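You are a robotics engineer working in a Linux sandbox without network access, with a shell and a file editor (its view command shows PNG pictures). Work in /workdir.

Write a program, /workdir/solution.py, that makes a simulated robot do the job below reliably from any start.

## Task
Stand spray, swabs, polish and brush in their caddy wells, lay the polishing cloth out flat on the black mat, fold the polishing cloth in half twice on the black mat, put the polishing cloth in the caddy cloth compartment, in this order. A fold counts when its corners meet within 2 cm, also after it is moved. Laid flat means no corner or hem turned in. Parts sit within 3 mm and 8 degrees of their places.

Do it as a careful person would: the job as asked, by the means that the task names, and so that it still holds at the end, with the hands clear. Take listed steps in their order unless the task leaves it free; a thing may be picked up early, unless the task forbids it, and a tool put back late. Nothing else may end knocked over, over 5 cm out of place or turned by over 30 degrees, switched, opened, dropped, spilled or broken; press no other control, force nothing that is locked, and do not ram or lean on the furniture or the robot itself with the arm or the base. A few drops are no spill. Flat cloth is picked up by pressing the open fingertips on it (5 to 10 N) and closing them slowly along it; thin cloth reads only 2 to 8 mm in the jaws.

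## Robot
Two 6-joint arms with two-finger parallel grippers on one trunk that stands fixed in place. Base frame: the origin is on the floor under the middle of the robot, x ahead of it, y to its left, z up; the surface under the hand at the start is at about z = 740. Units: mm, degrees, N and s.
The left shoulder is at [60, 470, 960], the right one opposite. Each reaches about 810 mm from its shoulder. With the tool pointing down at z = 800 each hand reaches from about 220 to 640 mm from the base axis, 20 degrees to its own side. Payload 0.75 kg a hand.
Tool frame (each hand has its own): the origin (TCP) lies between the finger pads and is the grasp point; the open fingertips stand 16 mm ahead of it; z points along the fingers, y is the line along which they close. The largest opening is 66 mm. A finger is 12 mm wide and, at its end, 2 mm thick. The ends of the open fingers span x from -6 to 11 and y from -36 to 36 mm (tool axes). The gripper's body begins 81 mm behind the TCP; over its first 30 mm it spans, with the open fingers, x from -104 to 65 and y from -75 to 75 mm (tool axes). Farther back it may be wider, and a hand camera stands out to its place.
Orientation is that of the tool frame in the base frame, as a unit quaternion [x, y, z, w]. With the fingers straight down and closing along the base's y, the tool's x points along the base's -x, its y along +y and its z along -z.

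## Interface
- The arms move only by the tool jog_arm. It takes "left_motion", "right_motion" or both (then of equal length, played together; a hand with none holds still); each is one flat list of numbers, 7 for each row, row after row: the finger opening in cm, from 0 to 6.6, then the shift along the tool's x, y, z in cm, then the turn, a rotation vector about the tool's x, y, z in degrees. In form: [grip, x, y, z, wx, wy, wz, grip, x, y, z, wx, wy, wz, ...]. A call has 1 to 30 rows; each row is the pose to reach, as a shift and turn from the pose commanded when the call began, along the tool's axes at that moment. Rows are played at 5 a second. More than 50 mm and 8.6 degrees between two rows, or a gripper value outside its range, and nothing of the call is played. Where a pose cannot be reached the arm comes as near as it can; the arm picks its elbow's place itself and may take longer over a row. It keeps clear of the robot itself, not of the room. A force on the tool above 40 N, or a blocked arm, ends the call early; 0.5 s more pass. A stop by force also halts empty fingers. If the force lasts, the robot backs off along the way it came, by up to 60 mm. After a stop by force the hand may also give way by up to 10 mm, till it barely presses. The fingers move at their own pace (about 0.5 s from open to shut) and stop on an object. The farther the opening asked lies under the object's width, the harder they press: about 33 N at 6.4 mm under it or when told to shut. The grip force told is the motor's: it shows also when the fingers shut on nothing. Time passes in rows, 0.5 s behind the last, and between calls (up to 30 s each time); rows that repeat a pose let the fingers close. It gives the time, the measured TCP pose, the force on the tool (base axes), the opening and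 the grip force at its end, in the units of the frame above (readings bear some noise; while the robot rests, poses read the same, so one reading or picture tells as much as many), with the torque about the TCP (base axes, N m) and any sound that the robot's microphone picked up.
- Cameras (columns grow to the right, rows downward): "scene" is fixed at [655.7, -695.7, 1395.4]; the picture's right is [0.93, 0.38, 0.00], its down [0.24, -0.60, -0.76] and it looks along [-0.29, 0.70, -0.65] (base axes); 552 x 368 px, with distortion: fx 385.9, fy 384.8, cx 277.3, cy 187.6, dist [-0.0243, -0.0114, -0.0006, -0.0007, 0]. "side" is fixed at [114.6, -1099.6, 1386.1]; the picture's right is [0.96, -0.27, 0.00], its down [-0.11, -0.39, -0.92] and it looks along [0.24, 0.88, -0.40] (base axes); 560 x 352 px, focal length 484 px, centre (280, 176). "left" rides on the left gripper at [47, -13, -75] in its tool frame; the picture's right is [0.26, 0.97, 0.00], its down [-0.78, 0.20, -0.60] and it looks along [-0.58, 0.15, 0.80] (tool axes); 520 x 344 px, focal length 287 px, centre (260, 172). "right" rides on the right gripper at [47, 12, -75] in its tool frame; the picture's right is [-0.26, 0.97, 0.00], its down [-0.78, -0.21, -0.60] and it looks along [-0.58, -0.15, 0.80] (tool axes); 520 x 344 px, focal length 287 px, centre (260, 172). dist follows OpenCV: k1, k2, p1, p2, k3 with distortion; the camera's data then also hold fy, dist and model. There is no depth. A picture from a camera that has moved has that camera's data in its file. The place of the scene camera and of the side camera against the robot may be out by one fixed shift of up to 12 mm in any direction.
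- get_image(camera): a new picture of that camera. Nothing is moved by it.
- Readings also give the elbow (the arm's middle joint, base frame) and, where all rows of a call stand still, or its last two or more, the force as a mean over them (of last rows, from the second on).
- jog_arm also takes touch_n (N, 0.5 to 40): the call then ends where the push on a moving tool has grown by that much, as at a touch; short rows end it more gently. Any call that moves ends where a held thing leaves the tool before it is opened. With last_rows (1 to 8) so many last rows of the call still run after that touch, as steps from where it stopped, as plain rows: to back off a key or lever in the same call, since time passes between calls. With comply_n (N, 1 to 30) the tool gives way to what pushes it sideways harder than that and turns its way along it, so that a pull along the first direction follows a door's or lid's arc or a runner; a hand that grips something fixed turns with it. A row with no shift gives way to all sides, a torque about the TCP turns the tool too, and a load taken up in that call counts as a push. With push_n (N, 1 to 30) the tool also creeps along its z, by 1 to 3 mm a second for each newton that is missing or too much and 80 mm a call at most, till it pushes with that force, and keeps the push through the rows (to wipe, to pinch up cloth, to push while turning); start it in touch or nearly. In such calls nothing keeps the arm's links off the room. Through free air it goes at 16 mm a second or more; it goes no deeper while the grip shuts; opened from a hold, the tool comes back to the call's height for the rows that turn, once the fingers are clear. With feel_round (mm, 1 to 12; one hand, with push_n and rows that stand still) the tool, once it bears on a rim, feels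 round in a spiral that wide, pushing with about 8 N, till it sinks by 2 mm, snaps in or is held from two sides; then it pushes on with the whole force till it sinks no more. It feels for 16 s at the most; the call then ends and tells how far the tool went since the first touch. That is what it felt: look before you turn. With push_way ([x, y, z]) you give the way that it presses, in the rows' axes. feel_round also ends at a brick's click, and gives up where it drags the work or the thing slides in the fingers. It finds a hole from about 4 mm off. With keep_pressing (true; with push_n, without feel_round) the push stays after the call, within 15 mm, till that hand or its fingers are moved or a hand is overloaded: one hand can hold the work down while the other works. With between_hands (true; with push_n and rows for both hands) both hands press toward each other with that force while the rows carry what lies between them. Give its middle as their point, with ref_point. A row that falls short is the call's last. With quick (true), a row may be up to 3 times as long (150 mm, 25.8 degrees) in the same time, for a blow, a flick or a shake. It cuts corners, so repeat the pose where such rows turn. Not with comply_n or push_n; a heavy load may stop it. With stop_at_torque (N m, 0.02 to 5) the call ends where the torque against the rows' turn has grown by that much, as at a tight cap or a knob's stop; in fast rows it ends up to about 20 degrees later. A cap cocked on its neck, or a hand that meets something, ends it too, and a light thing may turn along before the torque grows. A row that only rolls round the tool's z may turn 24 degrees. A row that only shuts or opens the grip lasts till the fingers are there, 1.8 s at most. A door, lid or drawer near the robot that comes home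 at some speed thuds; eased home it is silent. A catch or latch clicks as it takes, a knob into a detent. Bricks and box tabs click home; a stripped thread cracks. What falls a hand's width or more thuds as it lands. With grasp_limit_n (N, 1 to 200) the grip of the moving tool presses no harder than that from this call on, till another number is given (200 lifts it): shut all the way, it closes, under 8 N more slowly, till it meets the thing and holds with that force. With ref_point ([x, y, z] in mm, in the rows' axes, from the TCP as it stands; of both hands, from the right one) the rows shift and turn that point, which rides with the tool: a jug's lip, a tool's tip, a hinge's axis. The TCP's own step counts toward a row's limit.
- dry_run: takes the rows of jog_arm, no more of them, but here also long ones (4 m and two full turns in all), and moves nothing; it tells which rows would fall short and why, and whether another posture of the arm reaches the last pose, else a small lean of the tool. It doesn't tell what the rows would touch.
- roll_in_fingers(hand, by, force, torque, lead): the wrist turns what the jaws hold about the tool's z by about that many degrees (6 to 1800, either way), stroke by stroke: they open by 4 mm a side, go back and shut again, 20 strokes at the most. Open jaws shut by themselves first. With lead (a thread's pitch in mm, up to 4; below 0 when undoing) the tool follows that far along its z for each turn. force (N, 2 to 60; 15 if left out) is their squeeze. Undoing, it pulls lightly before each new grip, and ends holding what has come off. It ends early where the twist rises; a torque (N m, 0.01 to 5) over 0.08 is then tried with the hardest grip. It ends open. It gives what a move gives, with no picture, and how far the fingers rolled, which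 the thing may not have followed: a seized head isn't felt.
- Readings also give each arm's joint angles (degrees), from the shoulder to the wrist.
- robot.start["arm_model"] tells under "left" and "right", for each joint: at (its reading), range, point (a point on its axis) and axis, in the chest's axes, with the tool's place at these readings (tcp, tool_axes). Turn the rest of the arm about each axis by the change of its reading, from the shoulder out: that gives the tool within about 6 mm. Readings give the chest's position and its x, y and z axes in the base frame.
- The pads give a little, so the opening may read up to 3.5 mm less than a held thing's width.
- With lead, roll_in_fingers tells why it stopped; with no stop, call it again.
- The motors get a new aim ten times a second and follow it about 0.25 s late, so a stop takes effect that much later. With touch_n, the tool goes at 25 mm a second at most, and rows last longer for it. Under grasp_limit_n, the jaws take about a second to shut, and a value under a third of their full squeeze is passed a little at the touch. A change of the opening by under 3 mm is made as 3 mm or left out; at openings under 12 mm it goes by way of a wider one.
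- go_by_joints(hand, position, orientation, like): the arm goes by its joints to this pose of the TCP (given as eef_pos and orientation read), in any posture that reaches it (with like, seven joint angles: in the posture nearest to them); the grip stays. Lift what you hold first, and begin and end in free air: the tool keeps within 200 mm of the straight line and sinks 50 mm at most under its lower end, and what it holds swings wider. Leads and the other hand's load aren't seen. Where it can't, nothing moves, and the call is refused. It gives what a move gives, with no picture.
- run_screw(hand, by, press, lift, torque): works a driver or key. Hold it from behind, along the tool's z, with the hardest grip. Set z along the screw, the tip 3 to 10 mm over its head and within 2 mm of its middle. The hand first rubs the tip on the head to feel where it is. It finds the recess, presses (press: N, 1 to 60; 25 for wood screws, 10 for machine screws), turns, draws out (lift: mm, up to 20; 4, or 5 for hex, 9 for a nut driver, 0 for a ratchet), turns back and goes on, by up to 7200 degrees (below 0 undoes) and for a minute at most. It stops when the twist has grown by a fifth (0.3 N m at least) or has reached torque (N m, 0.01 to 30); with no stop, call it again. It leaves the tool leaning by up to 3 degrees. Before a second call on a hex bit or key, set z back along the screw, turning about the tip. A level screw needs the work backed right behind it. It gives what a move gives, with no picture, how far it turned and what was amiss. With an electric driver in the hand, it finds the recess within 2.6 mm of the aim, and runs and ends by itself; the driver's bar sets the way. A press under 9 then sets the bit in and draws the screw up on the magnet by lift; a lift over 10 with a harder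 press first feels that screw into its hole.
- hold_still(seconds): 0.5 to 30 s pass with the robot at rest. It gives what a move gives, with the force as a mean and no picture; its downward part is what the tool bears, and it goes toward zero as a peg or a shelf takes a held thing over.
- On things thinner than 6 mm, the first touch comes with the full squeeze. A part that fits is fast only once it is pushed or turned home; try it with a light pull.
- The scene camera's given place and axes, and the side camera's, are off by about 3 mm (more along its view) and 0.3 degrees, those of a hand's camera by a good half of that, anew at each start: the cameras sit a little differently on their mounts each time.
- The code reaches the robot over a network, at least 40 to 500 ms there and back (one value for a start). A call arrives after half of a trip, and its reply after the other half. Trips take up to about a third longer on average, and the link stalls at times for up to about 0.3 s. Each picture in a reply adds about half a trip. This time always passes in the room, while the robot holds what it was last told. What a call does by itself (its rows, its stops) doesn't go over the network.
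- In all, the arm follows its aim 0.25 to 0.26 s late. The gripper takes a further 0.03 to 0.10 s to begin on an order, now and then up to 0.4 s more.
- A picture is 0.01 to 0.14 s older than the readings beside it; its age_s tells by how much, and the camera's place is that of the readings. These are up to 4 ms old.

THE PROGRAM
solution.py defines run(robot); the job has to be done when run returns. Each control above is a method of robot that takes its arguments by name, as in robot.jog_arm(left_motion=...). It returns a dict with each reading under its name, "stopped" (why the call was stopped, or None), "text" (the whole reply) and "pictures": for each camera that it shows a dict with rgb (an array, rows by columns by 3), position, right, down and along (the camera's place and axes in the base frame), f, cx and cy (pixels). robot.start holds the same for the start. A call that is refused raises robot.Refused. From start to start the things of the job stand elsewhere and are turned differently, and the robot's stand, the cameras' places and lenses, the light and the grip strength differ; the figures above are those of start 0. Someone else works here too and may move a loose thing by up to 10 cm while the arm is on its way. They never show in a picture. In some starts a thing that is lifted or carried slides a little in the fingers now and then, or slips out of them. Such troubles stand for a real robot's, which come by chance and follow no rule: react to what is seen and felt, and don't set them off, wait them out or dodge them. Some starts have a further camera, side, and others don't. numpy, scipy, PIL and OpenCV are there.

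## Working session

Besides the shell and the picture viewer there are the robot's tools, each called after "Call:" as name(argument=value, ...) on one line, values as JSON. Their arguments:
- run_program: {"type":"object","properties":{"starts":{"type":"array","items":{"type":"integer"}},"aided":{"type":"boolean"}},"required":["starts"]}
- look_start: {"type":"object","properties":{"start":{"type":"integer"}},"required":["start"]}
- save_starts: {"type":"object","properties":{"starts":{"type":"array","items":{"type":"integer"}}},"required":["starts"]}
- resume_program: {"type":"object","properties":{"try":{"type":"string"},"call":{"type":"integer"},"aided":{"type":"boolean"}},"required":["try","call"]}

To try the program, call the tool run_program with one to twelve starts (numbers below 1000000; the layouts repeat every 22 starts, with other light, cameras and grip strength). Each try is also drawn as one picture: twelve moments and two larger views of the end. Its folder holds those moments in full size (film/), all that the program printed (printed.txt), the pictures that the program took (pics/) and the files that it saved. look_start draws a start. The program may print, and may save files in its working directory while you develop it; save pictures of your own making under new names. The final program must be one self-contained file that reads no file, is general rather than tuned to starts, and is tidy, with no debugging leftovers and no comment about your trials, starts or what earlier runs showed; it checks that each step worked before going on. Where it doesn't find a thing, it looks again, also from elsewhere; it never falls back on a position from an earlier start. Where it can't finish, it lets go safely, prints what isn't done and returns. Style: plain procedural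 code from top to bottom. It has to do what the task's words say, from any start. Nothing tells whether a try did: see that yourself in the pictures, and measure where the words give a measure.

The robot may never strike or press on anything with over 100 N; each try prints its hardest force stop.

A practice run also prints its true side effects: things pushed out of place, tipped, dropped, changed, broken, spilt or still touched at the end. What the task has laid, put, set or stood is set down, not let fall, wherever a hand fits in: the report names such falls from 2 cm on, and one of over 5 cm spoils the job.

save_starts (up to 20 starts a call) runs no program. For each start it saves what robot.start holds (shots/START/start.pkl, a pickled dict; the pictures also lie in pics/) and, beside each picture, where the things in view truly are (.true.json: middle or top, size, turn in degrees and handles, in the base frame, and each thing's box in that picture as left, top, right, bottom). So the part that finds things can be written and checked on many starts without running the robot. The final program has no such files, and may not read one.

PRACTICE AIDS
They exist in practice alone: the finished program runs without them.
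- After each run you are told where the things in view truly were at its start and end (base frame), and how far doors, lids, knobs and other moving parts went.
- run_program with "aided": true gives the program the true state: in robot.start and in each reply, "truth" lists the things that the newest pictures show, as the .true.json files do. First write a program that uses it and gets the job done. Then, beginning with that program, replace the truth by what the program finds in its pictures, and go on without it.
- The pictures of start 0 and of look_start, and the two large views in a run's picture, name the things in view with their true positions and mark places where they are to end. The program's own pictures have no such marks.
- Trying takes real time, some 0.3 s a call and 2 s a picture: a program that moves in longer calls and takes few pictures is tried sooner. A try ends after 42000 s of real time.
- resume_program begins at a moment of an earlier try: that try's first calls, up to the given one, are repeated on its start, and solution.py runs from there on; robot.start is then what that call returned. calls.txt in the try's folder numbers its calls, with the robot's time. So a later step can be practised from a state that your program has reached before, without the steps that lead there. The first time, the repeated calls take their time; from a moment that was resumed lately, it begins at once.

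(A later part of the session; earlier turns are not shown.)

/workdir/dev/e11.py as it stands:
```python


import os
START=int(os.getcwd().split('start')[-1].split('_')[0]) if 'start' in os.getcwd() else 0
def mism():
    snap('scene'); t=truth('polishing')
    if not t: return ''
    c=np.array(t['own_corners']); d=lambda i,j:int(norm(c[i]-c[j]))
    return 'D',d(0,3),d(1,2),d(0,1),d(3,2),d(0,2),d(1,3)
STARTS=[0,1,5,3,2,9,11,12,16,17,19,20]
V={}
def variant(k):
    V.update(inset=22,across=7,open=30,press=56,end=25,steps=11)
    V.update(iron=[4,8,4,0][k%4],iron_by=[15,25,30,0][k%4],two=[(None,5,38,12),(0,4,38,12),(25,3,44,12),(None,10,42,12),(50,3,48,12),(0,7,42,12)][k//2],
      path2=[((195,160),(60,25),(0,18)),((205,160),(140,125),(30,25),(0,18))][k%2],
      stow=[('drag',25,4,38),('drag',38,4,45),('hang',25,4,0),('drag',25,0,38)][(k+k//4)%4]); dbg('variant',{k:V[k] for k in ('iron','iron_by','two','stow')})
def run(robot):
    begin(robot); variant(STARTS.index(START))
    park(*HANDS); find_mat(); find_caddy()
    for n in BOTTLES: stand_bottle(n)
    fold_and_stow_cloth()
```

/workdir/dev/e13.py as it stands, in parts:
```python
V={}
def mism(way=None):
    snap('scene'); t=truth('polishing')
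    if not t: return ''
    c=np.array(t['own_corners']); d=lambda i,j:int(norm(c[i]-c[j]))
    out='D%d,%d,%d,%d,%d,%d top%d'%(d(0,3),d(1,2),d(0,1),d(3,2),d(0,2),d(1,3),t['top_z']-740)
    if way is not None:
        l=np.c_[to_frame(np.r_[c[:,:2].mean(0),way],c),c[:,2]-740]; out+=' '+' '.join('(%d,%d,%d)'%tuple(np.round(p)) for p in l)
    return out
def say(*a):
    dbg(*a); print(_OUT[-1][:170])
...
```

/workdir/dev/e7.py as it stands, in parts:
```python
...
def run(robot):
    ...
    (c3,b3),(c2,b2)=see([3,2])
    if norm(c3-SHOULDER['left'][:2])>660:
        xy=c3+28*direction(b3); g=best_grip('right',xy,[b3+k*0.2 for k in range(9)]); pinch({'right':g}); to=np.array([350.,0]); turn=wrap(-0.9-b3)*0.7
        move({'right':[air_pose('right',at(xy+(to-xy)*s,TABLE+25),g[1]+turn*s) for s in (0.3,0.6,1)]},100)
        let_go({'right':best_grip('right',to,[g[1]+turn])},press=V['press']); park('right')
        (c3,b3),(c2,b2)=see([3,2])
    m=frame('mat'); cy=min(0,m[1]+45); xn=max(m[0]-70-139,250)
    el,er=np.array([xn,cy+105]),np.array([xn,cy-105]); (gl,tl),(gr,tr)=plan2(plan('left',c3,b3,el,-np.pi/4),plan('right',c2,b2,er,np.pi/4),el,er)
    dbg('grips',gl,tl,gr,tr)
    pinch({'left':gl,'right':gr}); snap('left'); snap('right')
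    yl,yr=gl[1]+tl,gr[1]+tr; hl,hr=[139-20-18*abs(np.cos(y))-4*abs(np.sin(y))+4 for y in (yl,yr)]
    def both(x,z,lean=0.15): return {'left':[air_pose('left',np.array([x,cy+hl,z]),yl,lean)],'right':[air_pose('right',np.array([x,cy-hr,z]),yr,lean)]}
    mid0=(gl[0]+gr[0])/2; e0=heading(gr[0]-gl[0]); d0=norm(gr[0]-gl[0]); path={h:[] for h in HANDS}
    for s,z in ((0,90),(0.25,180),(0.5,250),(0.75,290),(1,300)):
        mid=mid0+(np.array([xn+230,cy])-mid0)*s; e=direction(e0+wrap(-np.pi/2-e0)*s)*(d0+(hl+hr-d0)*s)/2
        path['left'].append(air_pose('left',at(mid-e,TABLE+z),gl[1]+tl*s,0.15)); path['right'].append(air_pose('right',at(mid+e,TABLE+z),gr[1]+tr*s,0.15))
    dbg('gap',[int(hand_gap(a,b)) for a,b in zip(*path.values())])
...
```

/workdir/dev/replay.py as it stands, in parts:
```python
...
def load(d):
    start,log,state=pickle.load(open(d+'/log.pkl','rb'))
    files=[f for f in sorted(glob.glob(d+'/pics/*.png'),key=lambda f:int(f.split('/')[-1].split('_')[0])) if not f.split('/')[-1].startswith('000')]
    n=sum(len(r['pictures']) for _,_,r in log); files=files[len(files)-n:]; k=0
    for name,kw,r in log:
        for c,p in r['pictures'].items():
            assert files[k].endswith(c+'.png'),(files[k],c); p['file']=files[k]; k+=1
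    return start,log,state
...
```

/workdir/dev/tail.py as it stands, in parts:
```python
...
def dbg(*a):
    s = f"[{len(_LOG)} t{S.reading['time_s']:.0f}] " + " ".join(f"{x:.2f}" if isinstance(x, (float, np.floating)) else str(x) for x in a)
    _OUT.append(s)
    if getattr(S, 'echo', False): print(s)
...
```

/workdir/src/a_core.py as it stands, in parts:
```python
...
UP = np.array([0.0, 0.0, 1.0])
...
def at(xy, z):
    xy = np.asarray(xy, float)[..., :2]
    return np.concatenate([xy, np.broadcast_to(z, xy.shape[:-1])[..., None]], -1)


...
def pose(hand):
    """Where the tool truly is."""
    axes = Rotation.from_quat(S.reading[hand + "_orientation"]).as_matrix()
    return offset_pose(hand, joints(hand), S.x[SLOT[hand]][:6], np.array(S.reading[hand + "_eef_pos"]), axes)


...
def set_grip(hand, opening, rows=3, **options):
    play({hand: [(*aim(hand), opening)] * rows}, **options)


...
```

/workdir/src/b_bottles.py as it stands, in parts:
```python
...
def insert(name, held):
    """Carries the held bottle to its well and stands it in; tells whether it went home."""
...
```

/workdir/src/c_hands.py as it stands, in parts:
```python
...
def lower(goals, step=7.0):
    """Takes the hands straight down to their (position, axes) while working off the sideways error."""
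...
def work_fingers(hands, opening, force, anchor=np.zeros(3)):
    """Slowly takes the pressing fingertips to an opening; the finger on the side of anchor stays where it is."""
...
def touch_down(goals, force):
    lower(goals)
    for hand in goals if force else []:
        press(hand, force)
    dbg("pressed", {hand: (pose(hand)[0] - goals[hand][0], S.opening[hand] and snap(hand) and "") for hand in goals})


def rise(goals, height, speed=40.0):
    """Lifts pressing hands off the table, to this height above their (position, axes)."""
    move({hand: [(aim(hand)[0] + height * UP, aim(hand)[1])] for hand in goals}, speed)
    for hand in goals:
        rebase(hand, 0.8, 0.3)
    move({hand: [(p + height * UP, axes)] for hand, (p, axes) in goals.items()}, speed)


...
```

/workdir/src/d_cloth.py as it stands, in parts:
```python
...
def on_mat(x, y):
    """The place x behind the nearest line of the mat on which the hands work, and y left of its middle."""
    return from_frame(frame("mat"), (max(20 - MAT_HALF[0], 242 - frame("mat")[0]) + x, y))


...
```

View /workdir/view/a.png

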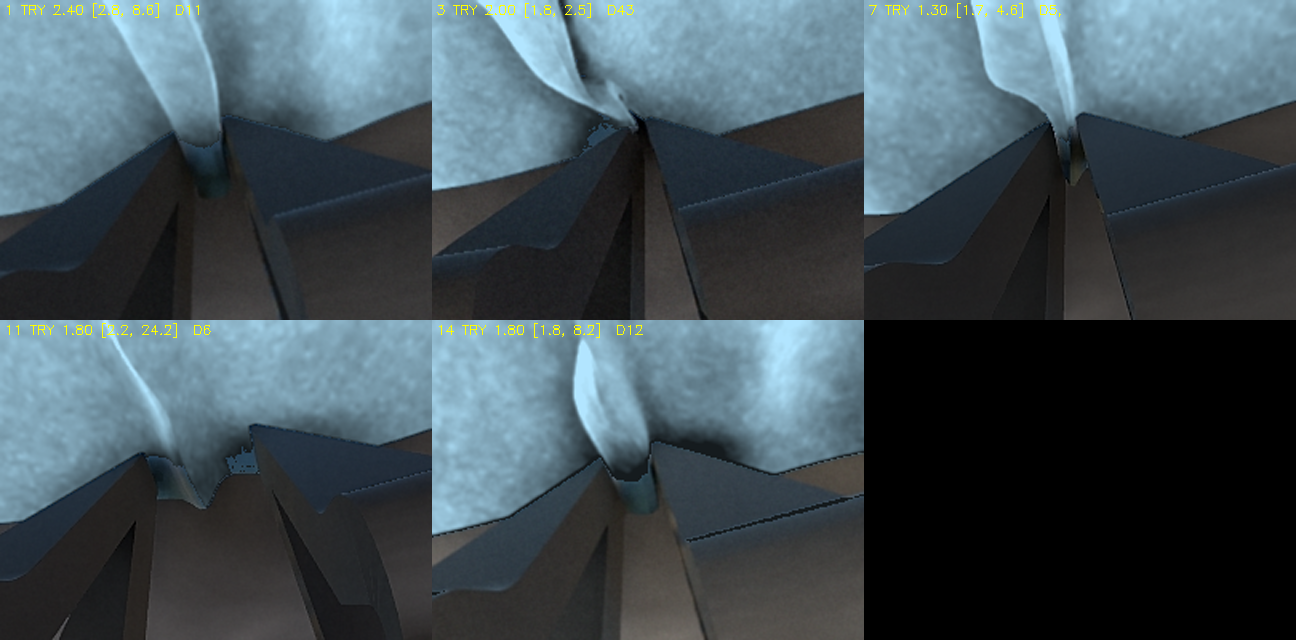

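```bash
cd /workdir && cat > dev/t_after.py <<'E'
"""t_after.py hand before after rundir:marker : readings around a marker"""
import sys,re,numpy as np
sys.path.insert(0,'/workdir/dev'); from replay import *
hand,b,a=sys.argv[1],int(sys.argv[2]),int(sys.argv[3])
for arg in sys.argv[4:]:
    d,marker=arg.split(':'); _,log,_=load(d)
    for m in re.finditer(r'\[(\d+) t\d+\] (%s)(.*)'%marker,open(d+'/dbg.txt').read()):
        print(d,m[2],m[3][:50]); k=int(m[1])
        for i in range(k-b,min(k+a,len(log))):
            n,kw,r=log[i]
            if n=='get_image': continue
            print('  ',i,n[:4],'push' if 'push_n' in kw else '    ',hand+'_motion' in kw and 'M' or ' ',r['time_s'],r[hand+'_eef_pos'],'w',r[hand+'_grip_width'],'f',r[hand+'_finger_force'],'F',r[hand+'_wrist_force'],r['stopped'] or '')
E
python dev/t_after.py right 9 9 runs/027_start1:TRY runs/027_start14:TRY runs/027_start7:TRY; grep -n "def fold_second" -A62 dev/bak_d_cloth_020.py | head -75; grep -n "two" dev/e11.py
```

```text
runs/027_start1 TRY  2.40 [2.8, 8.6]  D11,2,260,262,261,262 top62
   385 jog_        543.9 [479.0, -84.4, 761.3] w 41.6 f 0.1 F [-5.7, -5.4, 7.7] 
   386 jog_ push   546.5 [479.0, -84.4, 761.3] w 41.6 f 0.1 F [-5.7, -5.6, 7.0] 
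   388 jog_ push   555.3 [479.0, -84.4, 761.3] w 41.6 f 0.0 F [-5.6, -5.4, 6.6] 
   389 jog_        557.4 [477.8, -82.8, 761.6] w 41.6 f 0.0 F [-9.0, -6.6, 6.3] 
   390 jog_        558.8 [477.3, -82.3, 761.4] w 41.6 f 0.1 F [-9.1, -8.8, 5.4] 
   391 jog_ push M 568.7 [478.8, -80.1, 761.1] w 8.6 f 28.8 F [2.5, 3.8, 7.5] 
   394 jog_      M 571.6 [468.6, -81.7, 789.9] w 8.4 f 29.0 F [-1.5, 0.3, -2.4] 
   395 jog_      M 573.5 [477.4, -86.9, 808.1] w 8.4 f 28.9 F [6.1, 4.9, -4.5] 
   396 jog_      M 575.8 [483.3, -84.4, 916.9] w 8.4 f 28.3 F [7.7, 6.9, -1.5] 
   397 jog_      M 578.9 [315.4, -174.5, 922.2] w 8.4 f 28.8 F [7.0, 6.3, -0.2] 
   398 jog_      M 579.8 [311.7, -176.5, 919.3] w 8.4 f 28.6 F [5.4, 6.3, -1.2] 
   399 hold        581.4 [311.6, -176.6, 919.3] w 8.4 f 28.2 F [6.9, 6.6, -0.7] 
   401 jog_      M 583.4 [367.8, -147.4, 890.5] w 8.4 f 28.4 F [-7.6, -5.7, -0.8] 
   402 jog_      M 586.1 [470.4, -96.7, 788.2] w 8.4 f 28.5 F [-13.2, -10.9, 1.4] 
runs/027_start14 TRY  1.80 [1.8, 8.2]  D12,7,259,260,263,256 top59
   500 jog_        718.8 [469.0, -128.1, 760.0] w 43.8 f 0.0 F [-6.0, -4.8, 5.9] 
   501 jog_ push   721.4 [469.0, -128.1, 760.0] w 43.8 f 0.0 F [-5.1, -6.0, 6.7] 
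   503 jog_ push   725.7 [469.0, -128.1, 760.0] w 43.8 f 0.0 F [-4.2, -5.0, 6.1] 
   504 jog_        727.8 [468.4, -126.9, 759.9] w 43.7 f 0.0 F [-4.4, -4.4, 6.6] 
   505 jog_        729.2 [468.2, -126.6, 759.9] w 43.7 f 0.1 F [-5.1, -4.7, 7.1] 
   506 jog_ push M 739.3 [469.0, -123.3, 759.5] w 8.2 f 23.1 F [5.9, 4.8, 6.3] 
   509 jog_      M 741.9 [460.9, -127.1, 790.2] w 8.1 f 23.1 F [3.7, 4.2, -4.7] 
   510 jog_      M 743.7 [463.3, -129.5, 804.7] w 8.1 f 22.8 F [0.5, 1.5, -5.2] 
   511 jog_      M 745.8 [471.6, -124.1, 908.9] w 8.1 f 22.6 F [0.6, 2.2, -4.5] 
   512 jog_      M 748.8 [311.2, -188.4, 920.2] w 7.7 f 21.7 F [6.8, 6.7, 0.0] 
   513 jog_      M 749.8 [308.5, -188.2, 918.9] w 7.7 f 21.7 F [7.0, 6.2, -1.4] 
   514 hold        751.4 [308.2, -188.0, 919.0] w 7.7 f 21.7 F [6.0, 5.7, -1.2] 
   516 jog_      M 753.4 [362.3, -157.5, 888.0] w 7.7 f 22.1 F [-7.1, -6.7, -0.9] 
   517 jog_      M 756.1 [464.6, -103.3, 785.4] w 7.8 f 22.4 F [-13.7, -9.2, 1.6] 
runs/027_start7 TRY  1.30 [1.7, 4.6]  D5,17,258,263,265,257 top57
   318 jog_        394.8 [477.6, -90.0, 760.1] w 43.6 f 0.0 F [-4.5, -3.9, 6.3] 
   319 jog_ push   397.4 [477.6, -90.0, 760.1] w 43.6 f 0.0 F [-5.2, -4.2, 5.8] 
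   321 jog_ push   401.5 [477.6, -90.0, 760.1] w 43.6 f 0.1 F [-5.0, -4.5, 6.2] 
   322 jog_        403.7 [477.6, -89.9, 760.1] w 43.6 f 0.2 F [-5.5, -4.9, 6.3] 
   323 jog_        405.1 [477.5, -89.9, 760.1] w 43.6 f 0.1 F [-3.8, -5.0, 5.7] 
   324 jog_ push M 414.6 [478.1, -88.4, 760.2] w 4.6 f 3.8 F [-4.5, -5.6, 6.3] 
   327 jog_      M 416.9 [469.5, -92.0, 787.7] w 4.6 f 4.2 F [4.1, 4.4, -4.3] 
   328 jog_      M 418.6 [474.6, -90.9, 810.2] w 4.6 f 3.1 F [4.7, 5.9, -4.4] 
   329 jog_      M 420.6 [479.1, -89.8, 913.7] w 4.6 f 4.4 F [1.8, 2.3, -4.7] 
   330 jog_      M 423.6 [313.4, -188.0, 925.0] w 3.3 f 33.1 F [6.2, 6.3, -0.7] 
   331 jog_      M 424.4 [309.8, -189.9, 921.8] w 3.3 f 32.5 F [5.9, 6.3, -0.8] 
   332 hold        426.0 [309.8, -189.9, 921.8] w 3.3 f 32.8 F [7.2, 5.5, -0.9] 
   334 jog_      M 427.7 [363.9, -159.6, 890.3] w 3.3 f 32.8 F [-6.9, -6.3, -0.8] 
   335 jog_      M 430.2 [467.2, -105.5, 788.9] w 3.3 f 32.8 F [-13.3, -11.1, 1.6] 
175:def fold_second(cloth, box):
176-    near_right, far_right, far_left, near_left = box.corners
177-    way = frame("mat")[2] + np.pi + ASKEW
178-    end = on_mat(185, np.clip(-15 - frame("mat")[1], -60, 100))
179-    lift, force, opening, inset = V["two"]
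180-    grips, ends = line_grips([(near_left + near_right) / 2, (far_left + far_right) / 2], (HEM, inset), end, way - np.pi / 2)
181-    goals = grips and hover(cloth, grips, 38.0, 170)
182-    if not goals:
183-        return bool(grips)
184-    left, right = ({hand: goals[hand]} for hand in HANDS)
185-    if lift is not None:
186-        touch_down(left, 6.0)
187-        work_fingers(left, 0.0, 6.0)
188-        if lift:
189-            rise(left, lift)
190-        dbg("ridge", grip_width("left"), snap("right") and "", mism())
191-    for attempt in range(4):
192-        hands = goals if lift is None and attempt == 0 else right
193-        set_grip("right", opening, 2)
194-        touch_down(hands, force)
195-        work_fingers(hands, 0.0, force)
196-        if grip_width("right") > 5.5:
197-            dbg("thick", grip_width("right"))
198-            set_grip("right", 0.0, 10)
199-        dbg("TRY", attempt, S.single, [grip_width(hand) for hand in HANDS], snap("right") and "", mism())
200-        if S.single + 0.85 < grip_width("right") < 6 or attempt == 3:
201-            break
202-        work_fingers(right, opening + 4, force)
203-        rise(right, 20)
204-        if attempt == 1:
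205-            rise(left, (lift or 0) + 25)
206-        force, opening = [(3.0, 42.0), (5.0, 46.0), (10.0, 34.0)][attempt]
207-    rise(goals, 28)
208-    dbg("pinched", [grip_width(hand) for hand in HANDS])
209-    drag_lay(grips, ends, way, V["path2"], 0.0)
210-    let_go(ends, way, roll=0.0)
211-    return True
212-
213-
214-def trail(points, towards):
215-    """The headings that a cloth takes up while it is drawn along these points."""
216-    headings = [towards]
217-    for step in np.diff(points, axis=0):
218-        headings.append(headings[-1] + norm(step) / 140 * np.sin(heading(step) - headings[-1]))
219-    return np.array(headings)
220-
221-
222-def stow(cloth, box):
223-    """Takes the folded cloth by its closed corner and draws it over the wall into the compartment."""
224-    closed, _, loose, _ = box.corners
225-    towards, final = heading(closed - loose), frame("caddy")[2] + np.pi / 4
226-    mode, inner, force, height = V["stow"]
227-    opening, inward = inner + 10, -direction(towards)
228-    xy = closed + (inner - opening / 2) * inward
229-    start = closed + inner * inward
230-    end = from_frame(frame("caddy"), COMPARTMENT + 76 - 0.5 * inner)
231-    routes = []
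232-    for x, y in product(range(-110, -20, 10), range(-140, -20, 20)):
233-        via = from_frame(frame("caddy"), (x, y))
234-        points = np.r_[np.linspace(start, via, 9), np.linspace(via, end, 9)[1:]]
235-        headings = trail(points, towards)
236-        routes.append((300 * abs(headings[-1] - final) + norm(via - start) + norm(end - via), points, headings))
237-    _, points, headings = min(routes, key=lambda route: route[0])
14:    V.update(iron=[4,8,4,0][k%4],iron_by=[15,25,30,0][k%4],two=[(None,5,38,12),(0,4,38,12),(25,3,44,12),(None,10,42,12),(50,3,48,12),(0,7,42,12)][k//2],
16:      stow=[('drag',25,4,38),('drag',38,4,45),('hang',25,4,0),('drag',25,0,38)][(k+k//4)%4]); dbg('variant',{k:V[k] for k in ('iron','iron_by','two','stow')})
```

```bash
cd /workdir; python dev/near.py view/a.png 3 190,0,340,170 3 right runs/027_start1:TRY runs/027_start14:TRY runs/027_start7:TRY; for s in 1 14 7 3; do grep -A4 "TRY" runs/027_start$s/dbg.txt | grep -E "hang|lay" | cut -c1-200; done
```

```text
[401 t581] hang [2.8, 8.4] D74,81,34,23,52,102 top179 (5,24,23)(34,36,36)(-15,-19,1)(-24,-41,1)
[405 t587] lay [2.8, 8.4] D92,94,16,48,79,108 top34 (-14,34,1)(-20,50,1)(36,-27,1)(-1,-57,1)
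[516 t751] hang [1.8, 7.7] D137,75,25,94,61,158 top175 (11,42,26)(30,51,39)(17,-18,14)(-58,-75,1)
[520 t757] lay [1.8, 7.7] D111,95,33,85,64,140 top41 (1,32,2)(-9,64,3)(35,-20,17)(-27,-76,3)
[334 t426] hang [1.7, 3.3] D8,31,43,23,27,45 top176 (-16,4,30)(24,10,46)(7,-10,29)(-16,-4,30)
[338 t431] lay [1.7, 3.3] D15,25,16,15,29,19 top35 (-13,3,1)(0,13,1)(14,-9,1)(-1,-6,5)
[247 t350] hang [1.8, 2.2] D114,195,60,35,149,161 top178 (6,57,25)(56,80,50)(-36,-85,1)(-26,-51,1)
[252 t357] lay [1.8, 2.2] D144,187,31,28,167,166 top31 (-22,70,1)(-2,94,8)(22,-92,3)(1,-72,6)
```

View /workdir/view/a.png

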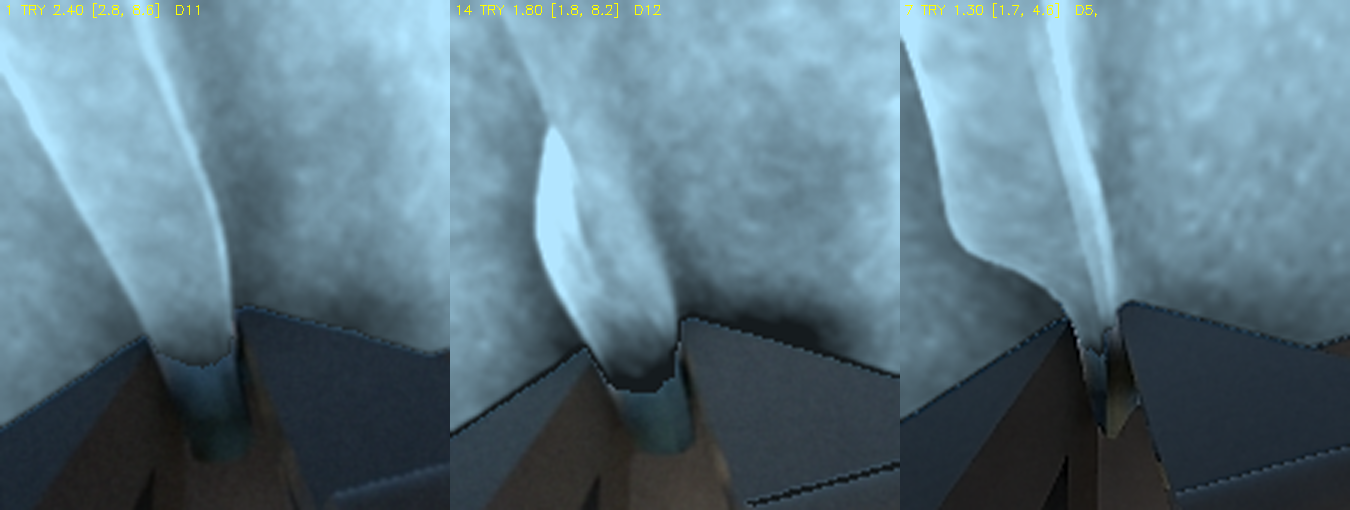

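```bash
cd /workdir; cat dev/e13.py dev/b13.sh dev/v.py dev/build.sh; cat runs/026_start17/dbg.txt | cut -c1-220 | head -30
```

```text
V={}
def mism(way=None):
    snap('scene'); t=truth('polishing')
    if not t: return ''
    c=np.array(t['own_corners']); d=lambda i,j:int(norm(c[i]-c[j]))
    out='D%d,%d,%d,%d,%d,%d top%d'%(d(0,3),d(1,2),d(0,1),d(3,2),d(0,2),d(1,3),t['top_z']-740)
    if way is not None:
        l=np.c_[to_frame(np.r_[c[:,:2].mean(0),way],c),c[:,2]-740]; out+=' '+' '.join('(%d,%d,%d)'%tuple(np.round(p)) for p in l)
    return out
def say(*a):
    dbg(*a); print(_OUT[-1][:170])
def fold2x(cloth,box):
    near_right, far_right, far_left, near_left = box.corners
    way = frame("mat")[2] + np.pi + ASKEW
    end = on_mat(185, np.clip(-15 - frame("mat")[1], -60, 100))
    line=[(near_left + near_right) / 2, (far_left + far_right) / 2]; out=unit(line[1]-line[0]); w0=heading(out)
    grips, ends = line_grips(line, (HEM, V['inset']), end, way - np.pi / 2)
    if 'lean' in V:
        xy,yaw,_=grips['right']; lean=-np.radians(V['lean'])*np.sign(np.cos(yaw-w0)); grips['right']=(xy,yaw,lean); ends['right']=(*ends['right'][:2],lean)
    say('grips',{h:np.degrees(g[1:]).round() for h,g in grips.items()})
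    goals=hover(cloth, grips, 34.0, 170)
    left, right = ({hand: goals[hand]} for hand in HANDS)
    W=lambda:[grip_width(h) for h in HANDS]
    pic=lambda:snap('right') and ''
    if V.get('expose'):
        set_grip('right',V['open'],2); pic()
        p,axes=goals['right']; p=p-at(out,0)*(12-V['inset'])
        move({'right':[(p+12*UP,axes)]}); touch_down({'right':(p,axes)},3.0); p0=pose('right')[0]
        for _ in range(6):
            done=(p0-pose('right')[0])[:2]@out
            if done>V['expose']-1: break
            go('right',aim('right')[0]-at(out,0)*(V['expose']-done),speed=20)
        say('exposed',done,mism(w0)); rise({'right':(p-at(out,0)*done,axes)},20,20)
        move({'right':[(goals['right'][0]+20*UP,axes)]}); say('free',pic(),mism(w0))
    set_grip('right',V['open'],2)
    if V.get('pin'): touch_down(right,V['force'])
    if V.get('lift') is not None:
        touch_down(left, 6.0); work_fingers(left, 0.0, 6.0)
        if V['lift']: rise({'left':(goals['left'][0]+at(out,0)*(130-np.sqrt(130**2-(V['lift']+6)**2)),goals['left'][1])}, V['lift'])
        say("ridge", W(), pic(), mism(w0))
    hands=right if V.get('lift') is not None else goals
    if not V['force']: hands={'right':(goals['right'][0]+(V['h']-6)*UP,goals['right'][1])}
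    if not V.get('pin'): touch_down(hands, V['force'])
    if V.get('half'):
        work_fingers(hands, V['half'], V['force']); say('half',W(),pic(),mism(w0))
    work_fingers(hands, 0.0, V['force'])
    say('shut',W(),pic(),mism(w0))
    if not 2.6<W()[1]<7: return
    rise(goals, max(28,V.get('lift') or 0))
    path=V['path']; reach, top = path[0]; above = shifted(ends, min(reach, 210) * direction(way))
    carry([(grips, top / 2, 0), (grips, top, 0)], way, 90); say('lifted',W(),pic(),mism(w0-np.pi/2))
    carry([(between(grips, above, share), top, 0) for share in (0.25, 0.5, 0.75, 1)], way, 90)
    checkpoint('hang',ends=ends,way=way); say('cp'); lay2(ends,way)
def lay2(ends,way):
    path=V['path']
    for index, (distance, height) in enumerate(path):
        carry([(shifted(ends, distance * direction(way)), height, V['roll'] * index / (len(path) - 1))], way, 80)
        say('lay',mism(way))
    let_go(ends, way, roll=V['roll']); say('end',mism(way))
    park(*HANDS); c=np.array(truth('polishing')['own_corners']).mean(0)
    snap_at('right',at(c,TABLE)+[40,40,0],300)
def run(robot):
    restore(robot,'020_start17/cp_5.pkl'); S.reading=robot.start
    V.update(VARIANT)
    e=_pickle.load(open('/workdir/runs/021_start17/cp_seen.pkl','rb')); cloth,box=e[1]['cloth'],e[1]['box']; S.x,S.covariance=e[0]['x'],e[0]['covariance']
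    fold2x(cloth,box)
cd /workdir; echo "VARIANT=dict($1)" > dev/v.py; dev/build.sh src/a_core.py src/b_bottles.py src/c_see.py src/c_hands.py src/d_cloth.py dev/e13.py dev/v.py
VARIANT=dict(path=((205,160),(140,125),(30,25),(0,18)),roll=0.3,inset=4,lift=50,open=42,force=3,pin=1)
#!/bin/bash
# usage: build.sh files...   (dev build with harness)
cd /workdir; cat "$@" dev/tail.py > solution.py; python3 -m py_compile solution.py && date
[0 t516] grips {'left': array([-33.,  20.]), 'right': array([-33.,   0.])}
[2 t519] sight_shift left 671 158 158
[3 t519] sight_shift right 639 270 270
[3 t519] shifts {'left': array([ 0.6, -0.1]), 'right': array([-3. ,  0.9])}
[13 t529] pressed {'right': (array([ 0.3,  1. , -4.8]), '')}
[22 t537] pressed {'left': (array([ 2.6, -2.9, -4.6]), '')}
[23 t537]    REPLY stopped in row 7 (left hand): the held thing left the tool; the commanded pose is now the measured one []
[28 t546] ridge [2.7, 41.7]  D5,5,292,295,291,295 top62 (3,145,3) (1,-147,4) (-3,-146,1) (0,149,1)
[31 t550] shut [2.6, 3.4]  D5,5,265,269,266,269 top62 (0,132,3) (4,-134,4) (0,-134,1) (-4,136,1)
[36 t556] lifted [2.7, 3.2]  D4,9,35,26,28,34 top176 (-16,0,20) (18,2,26) (12,-1,19) (-14,-2,17)
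[37 t559] CHECKPOINT hang
[37 t559] cp
[39 t560] lay D4,16,40,24,25,40 top183 (-16,0,30) (23,2,36) (9,1,28) (-16,-3,27)
[41 t562] lay D5,12,32,17,21,29 top155 (-14,0,1) (18,2,7) (7,1,1) (-10,-3,1)
[43 t564] lay D6,11,26,9,14,21 top45 (-12,0,1) (15,2,3) (3,1,1) (-6,-3,2)
[45 t566] lay D6,5,15,7,12,10 top37 (-8,-2,1) (6,3,6) (4,2,1) (-2,-3,2)
[50 t571] end D6,6,14,8,12,10 top21 (-8,-1,1) (4,3,7) (5,2,1) (-2,-3,1)
real 303
```

```bash
cd /workdir && cp src/d_cloth.py dev/bak_d_cloth_027.py && cp src/c_hands.py dev/bak_c_hands_027.py && python - <<'E'
s=open('dev/e13.py').read()
a=s.index("    if V.get('expose')"); b=s.index("    if not 2.6<W()[1]<7")
s=s[:a]+'''    goals['right']=(goals['right'][0]+V.get('off',0)*np.array([-out[1],out[0],0]),goals['right'][1]); right={'right':goals['right']}
    set_grip('right',V['open'],2)
    touch_down(right,V['force'])
    touch_down(left, 6.0); work_fingers(left, 0.0, 6.0)
    if V['lift']: rise({'left':(goals['left'][0]+at(out,0)*(130-np.sqrt(130**2-(V['lift']+6)**2)),goals['left'][1])}, V['lift'])
    work_fingers(right, V['half'], V['force']); say('half',W(),pic(),mism())
    p,axes=pose('right')[0],goals['right'][1]
    rise({'right':(p,axes)},25)
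    set_grip('right',V['again'],2); dbg('up',pic())
    lower({'right':(p+V['h']*UP,axes)},4.0); say('at',pose('right')[0]-p,pic(),mism())
    work_fingers(right,0.0,0)
    say('shut',W(),pic(),mism())
'''+s[b:]
s=s.replace("        say('lay',mism(way))","        if index>1: say('lay',mism(way))").replace("say('cp'); ","").replace("say('grips'","dbg('grips'").replace("on_mat(185,","on_mat(V['endx'],")
open('dev/e13.py','w').write(s)
E
dev/b13.sh "path=((245,160),(180,125),(75,25),(50,10),(0,7)),endx=220,roll=0.3,inset=9,lift=50,open=47,force=3,half=23,again=30,h=7,off=3"
```

```text
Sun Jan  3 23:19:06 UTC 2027
```

Call:
resume_program(try="020_start17", call=431, aided=true)

```text
start 17: the program ran to its end; ended at 593 s after 61 calls; force stops 0; side effects: none; picture: runs/028_start17/film.png
truly, at the start (base frame, mm): spray bottle middle [335.0, 394.0, 791.0], turned -92.0 degrees; swab tube middle [291.0, 144.0, 781.0], turned 20.0 degrees; polish bottle middle [377.0, 21.0, 777.0], turned -98.0 degrees; lens brush middle [301.0, 232.0, 780.0], turned -96.0 degrees; polishing cloth middle [498.0, -131.0, 754.0], its own corners [[500.0, -20.0, 741.0], [517.0, -117.0, 741.0], [577.0, -278.0, 741.0], [370.0, -124.0, 741.0]], 38% lying open; black mat top [475.0, -112.0, 740.0], turned -93.0 degrees; caddy cloth compartment top [493.0, 193.0, 744.0], turned -93.0 degrees; disc care caddy middle [496.0, 232.0, 753.0], turned -93.0 degrees
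truly, at the end (base frame, mm): spray bottle middle [576.0, 327.0, 795.0], turned -80.0 degrees; swab tube middle [526.0, 330.0, 785.0], turned 71.0 degrees; polish bottle middle [478.0, 333.0, 781.0], turned -47.0 degrees; lens brush middle [434.0, 336.0, 784.0], turned -55.0 degrees; polishing cloth middle [430.0, -51.0, 744.0], its own corners [[407.0, -140.0, 741.0], [398.0, -145.0, 750.0], [392.0, -145.0, 744.0], [392.0, -142.0, 743.0]], 26% lying open; black mat top [475.0, -112.0, 740.0], turned -93.0 degrees; caddy cloth compartment top [494.0, 193.0, 744.0], turned -93.0 degrees; disc care caddy middle [496.0, 232.0, 753.0], turned -93.0 degrees
[28 t550] half [3.2, 22.1]  D5,5,270,272,269,273 top65
[37 t557] at [ 1.7  2.7 11.9]  D5,4,268,272,268,272 top66
[40 t560] shut [3.2, 2.7]  D5,4,262,265,261,265 top65
[45 t566] lifted [3.2, 2.7]  D13,20,34,20,24,36 top176 (-13,6,22) (20,1,27) (7,-4,12) (-13,-3,12)
[50 t575] lay D18,7,19,4,22,7 top45 (-14,4,1) (5,2,7) (7,-3,2) (2,-3,2)
[52 t576] lay D15,7,12,2,15,9 top26 (-10,1,1) (0,3,9) (5,-1,4) (5,-3,3)
[54 t578] lay D15,7,12,2,15,9 top26 (-10,0,1) (0,2,9) (5,0,4) (5,-3,3)
[58 t587] end D15,8,13,3,16,9 top17 (-10,2,1) (0,2,10) (6,-1,4) (4,-3,3)
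```

```bash
cd /workdir; python dev/near.py view/a.png 5 170,10,360,190 1.6 right "runs/028_start17:half|up|at |shut|lifted"
```

```text
(no output)
```

View /workdir/view/a.png

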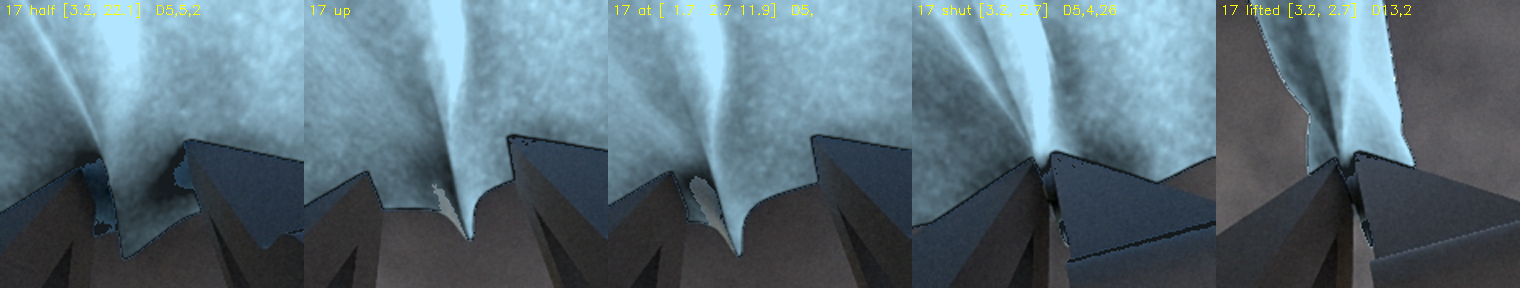

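```bash
cd /workdir; grep REPLY runs/028_start17/dbg.txt | cut -c1-200; python dev/sum.py runs/027_start{20,21} | cut -c1-200; python dev/ortho.py view/a.png 6 'runs/027_start20,runs/027_start21' 'SEE' -1,-2,-3,-4 200 0.75
```

```text
== 027_start20 {stretch=14,iron=0,wipe=6,open2=44,hangs=0} 5 real 2843 <run_path>.Unfinished: the cloth is not folded and stowed
 87 - s0.31 171x274 S130,274,35,238 d59,9,24,6 h38 o0.34 D123,180,82,209,262,89 top41 | [(0.16,c2:11,),(0.1,,),(0.02,,c2:11)]; shut [1.8];
 122 pull s0.41 288x187 S169,128,278,159 d17,12,16,19 h31 o0.42 D116,179,84,222,262,112 top46 | [(0.13,c2:8,),(0.1,,c2:8),(0.09,,c2:8)]; shut [2.6];
 158 pull s0.46 304x199 S201,102,298,184 d37,17,12,10 h29 o0.47 D146,180,105,236,285,117 top34 | [(0.31,c2:8,),(0.09,,c2:8),(0.08,,)]; shut [3.3,2.2];
 209 spread s0.41 207x311 S136,172,154,303 d1,6,42,13 h29 o0.43 D85,251,195,192,274,154 top35 | [(0.28,,c1:6),(0.19,c1:6,),(0.17,,)]; shut [3.7,2.0];
 261 spread s0.35 184x313 S56,221,200,310 d1,1,8,28 h44 o0.37 D190,270,187,252,295,19 top34 | [(0.06,c2:2,c1:5),(0.06,c1:5,),(0.04,,c2:2; shut [1.8];
 305 hang s0.34 344x137 S335,20,338,12 d7,10,40,52 h19 o0.36 D190,178,132,143,306,63 top40 | [(0.01,,),(0.01,c2:12,c0:8),(0.01,,c2:12)]; shut [5.7];
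 350 hang s0.36 346x153 S262,173,302,76 d5,0,18,27 h37 o0.38 D224,164,143,126,295,82 top28 | [(0.02,,),(0.01,c0:4,),(0.0,,)]; shut [8.4];
 395 hang s0.32 116x334 S10,330,80,328 d0,26,10,15 h18 o0.34 D220,169,156,115,324,80 top38 | [(0.21,,c0:2),(0.03,,),(0.03,c0:2,)]; shut [2.2,2.2];
 446 spread s0.44 196x351 S230,149,142,341 d3,3,26,3 h26 o0.46 D229,275,177,251,348,61 top31 | [(0.03,,c0:16),(0.02,,c0:24),(0.02,,c0:24); shut [1.8];
 492 hang s0.32 184x232 S166,231,69,224 d4,26,3,61 h24 o0.33 D228,85,117,175,191,197 top42 | [(0.03,,),(0.02,,),(0.0,,)]; shut [2.2];
 537 hang s0.28 256x158 S215,143,266,42 d94,4,61,6 h25 o0.29 D188,70,77,185,119,205 top46 | [(0.04,,),(0.02,,),(0.01,c3:6,)]; shut [2.2];
== 027_start21 {stretch=14,iron=8,wipe=3,open2=44,hangs=0} 5 real 2413 <run_path>.Unfinished: the cloth is not folded and stowed
 91 - s0.30 167x272 S122,239,64,231 d45,8,132,3 h38 o0.32 D118,179,88,206,255,56 top43 | [(0.39,c2:4,),(0.06,,),(0.04,,)]; shut [3.6,2.0];
 142 spread s0.32 147x320 S97,191,153,311 d10,2,8,11 h11 o0.34 D150,271,154,220,316,53 top35 | [(0.02,,c1:7),(0.01,c1:7,c0:13),(0.0,,c0:1; shut [2.3];
 186 hang s0.43 326x152 S304,107,321,15 d31,22,26,37 h14 o0.43 D148,155,125,118,30,273 top40 | [(0.03,c1:5,),(0.01,,),(0.0,,)]; shut [2.0];
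 230 hang s0.38 344x132 S342,83,323,16 d6,17,5,59 h23 o0.39 D208,143,116,191,38,324 top42 | [(0.15,,),(0.05,,),(0.04,,)]; shut [2.6];
 268 pull s0.38 133x325 S89,281,57,322 d45,11,57,8 h6 o0.38 D168,138,138,180,32,306 top37 | [(0.04,,),(0.02,,c1:7),(0.01,,)]; shut [2.3];
 312 hang s0.43 232x274 S97,201,236,279 d9,80,7,28 h22 o0.44 D58,191,241,177,122,293 top44 | [(0.18,,c1:5),(0.09,c1:5,),(0.03,,)]; shut [1.7,4.0];
 363 spread s0.49 290x245 S56,228,276,300 d0,90,6,27 h13 o0.50 D137,288,268,196,59,279 top27 | [(0.72,c2:9,c1:4),(0.29,c1:4,),(0.29,,c2:9; shut [2.0,2.3];
 414 spread s0.86 275x295 S274,284,256,269 d7,5,5,10 h14 o0.85 D283,281,243,239,369,371 top25 |
 442 draw s0.88 276x299 S274,285,264,275 d6,3,8,11 h11 o0.88 D284,283,259,241,373,382 top25 | wiped 3;
 483 smooth s0.85 286x318 S265,284,283,282 d0,7,3,5 h20 o0.85 D283,286,281,232,350,412 top25 |
 521 draw s0.95 298x307 S292,284,295,286 d3,5,4,2 h12 o0.94 D282,285,289,283,394,412 top16 |
```

View /workdir/view/a.png

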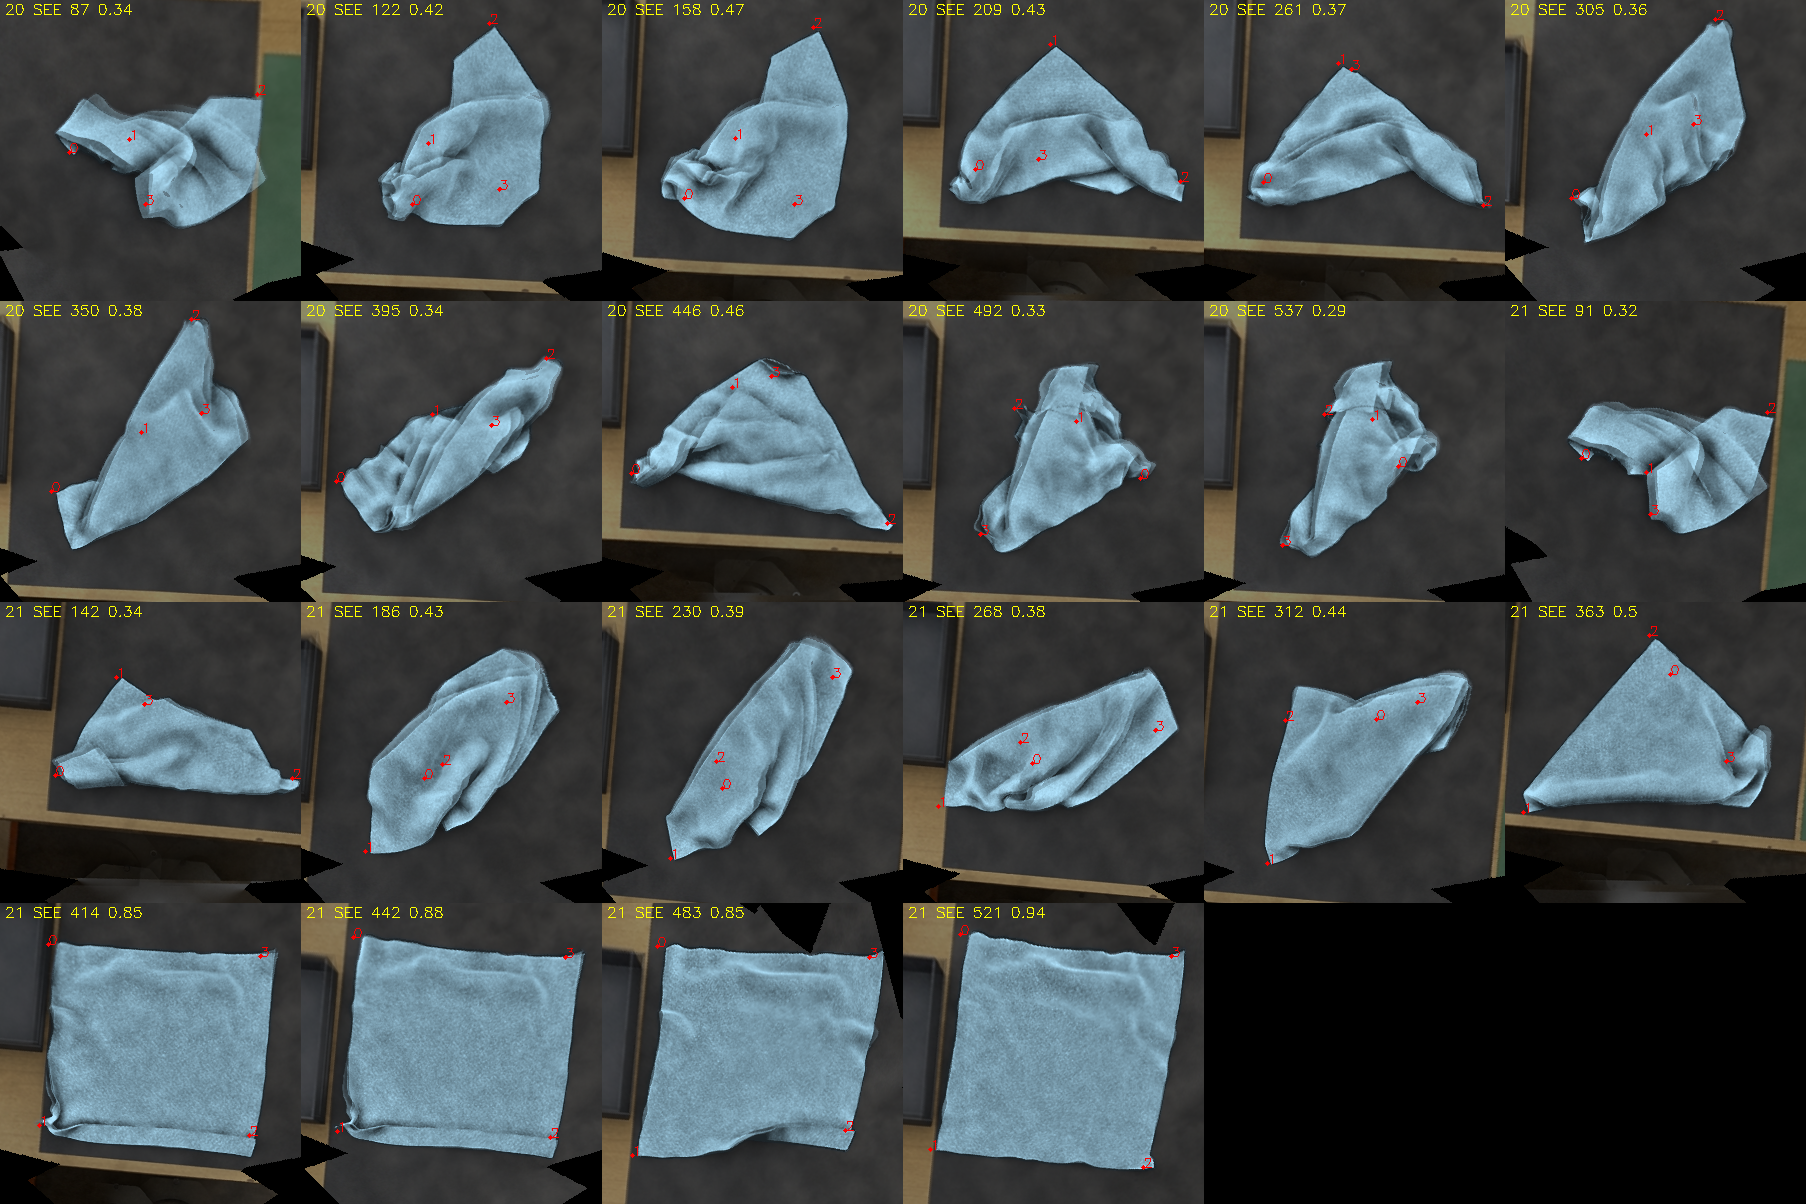

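```bash
cd /workdir; python dev/ortho.py view/a.png 4 'runs/027_start0,runs/027_start1,runs/027_start3,runs/027_start7,runs/027_start9,runs/027_start11' 'SEE (spread|draw) s0.9[5-9],SEE smooth s1' -1,-2,-3,-4 168 1.35
```

```text
(no output)
```

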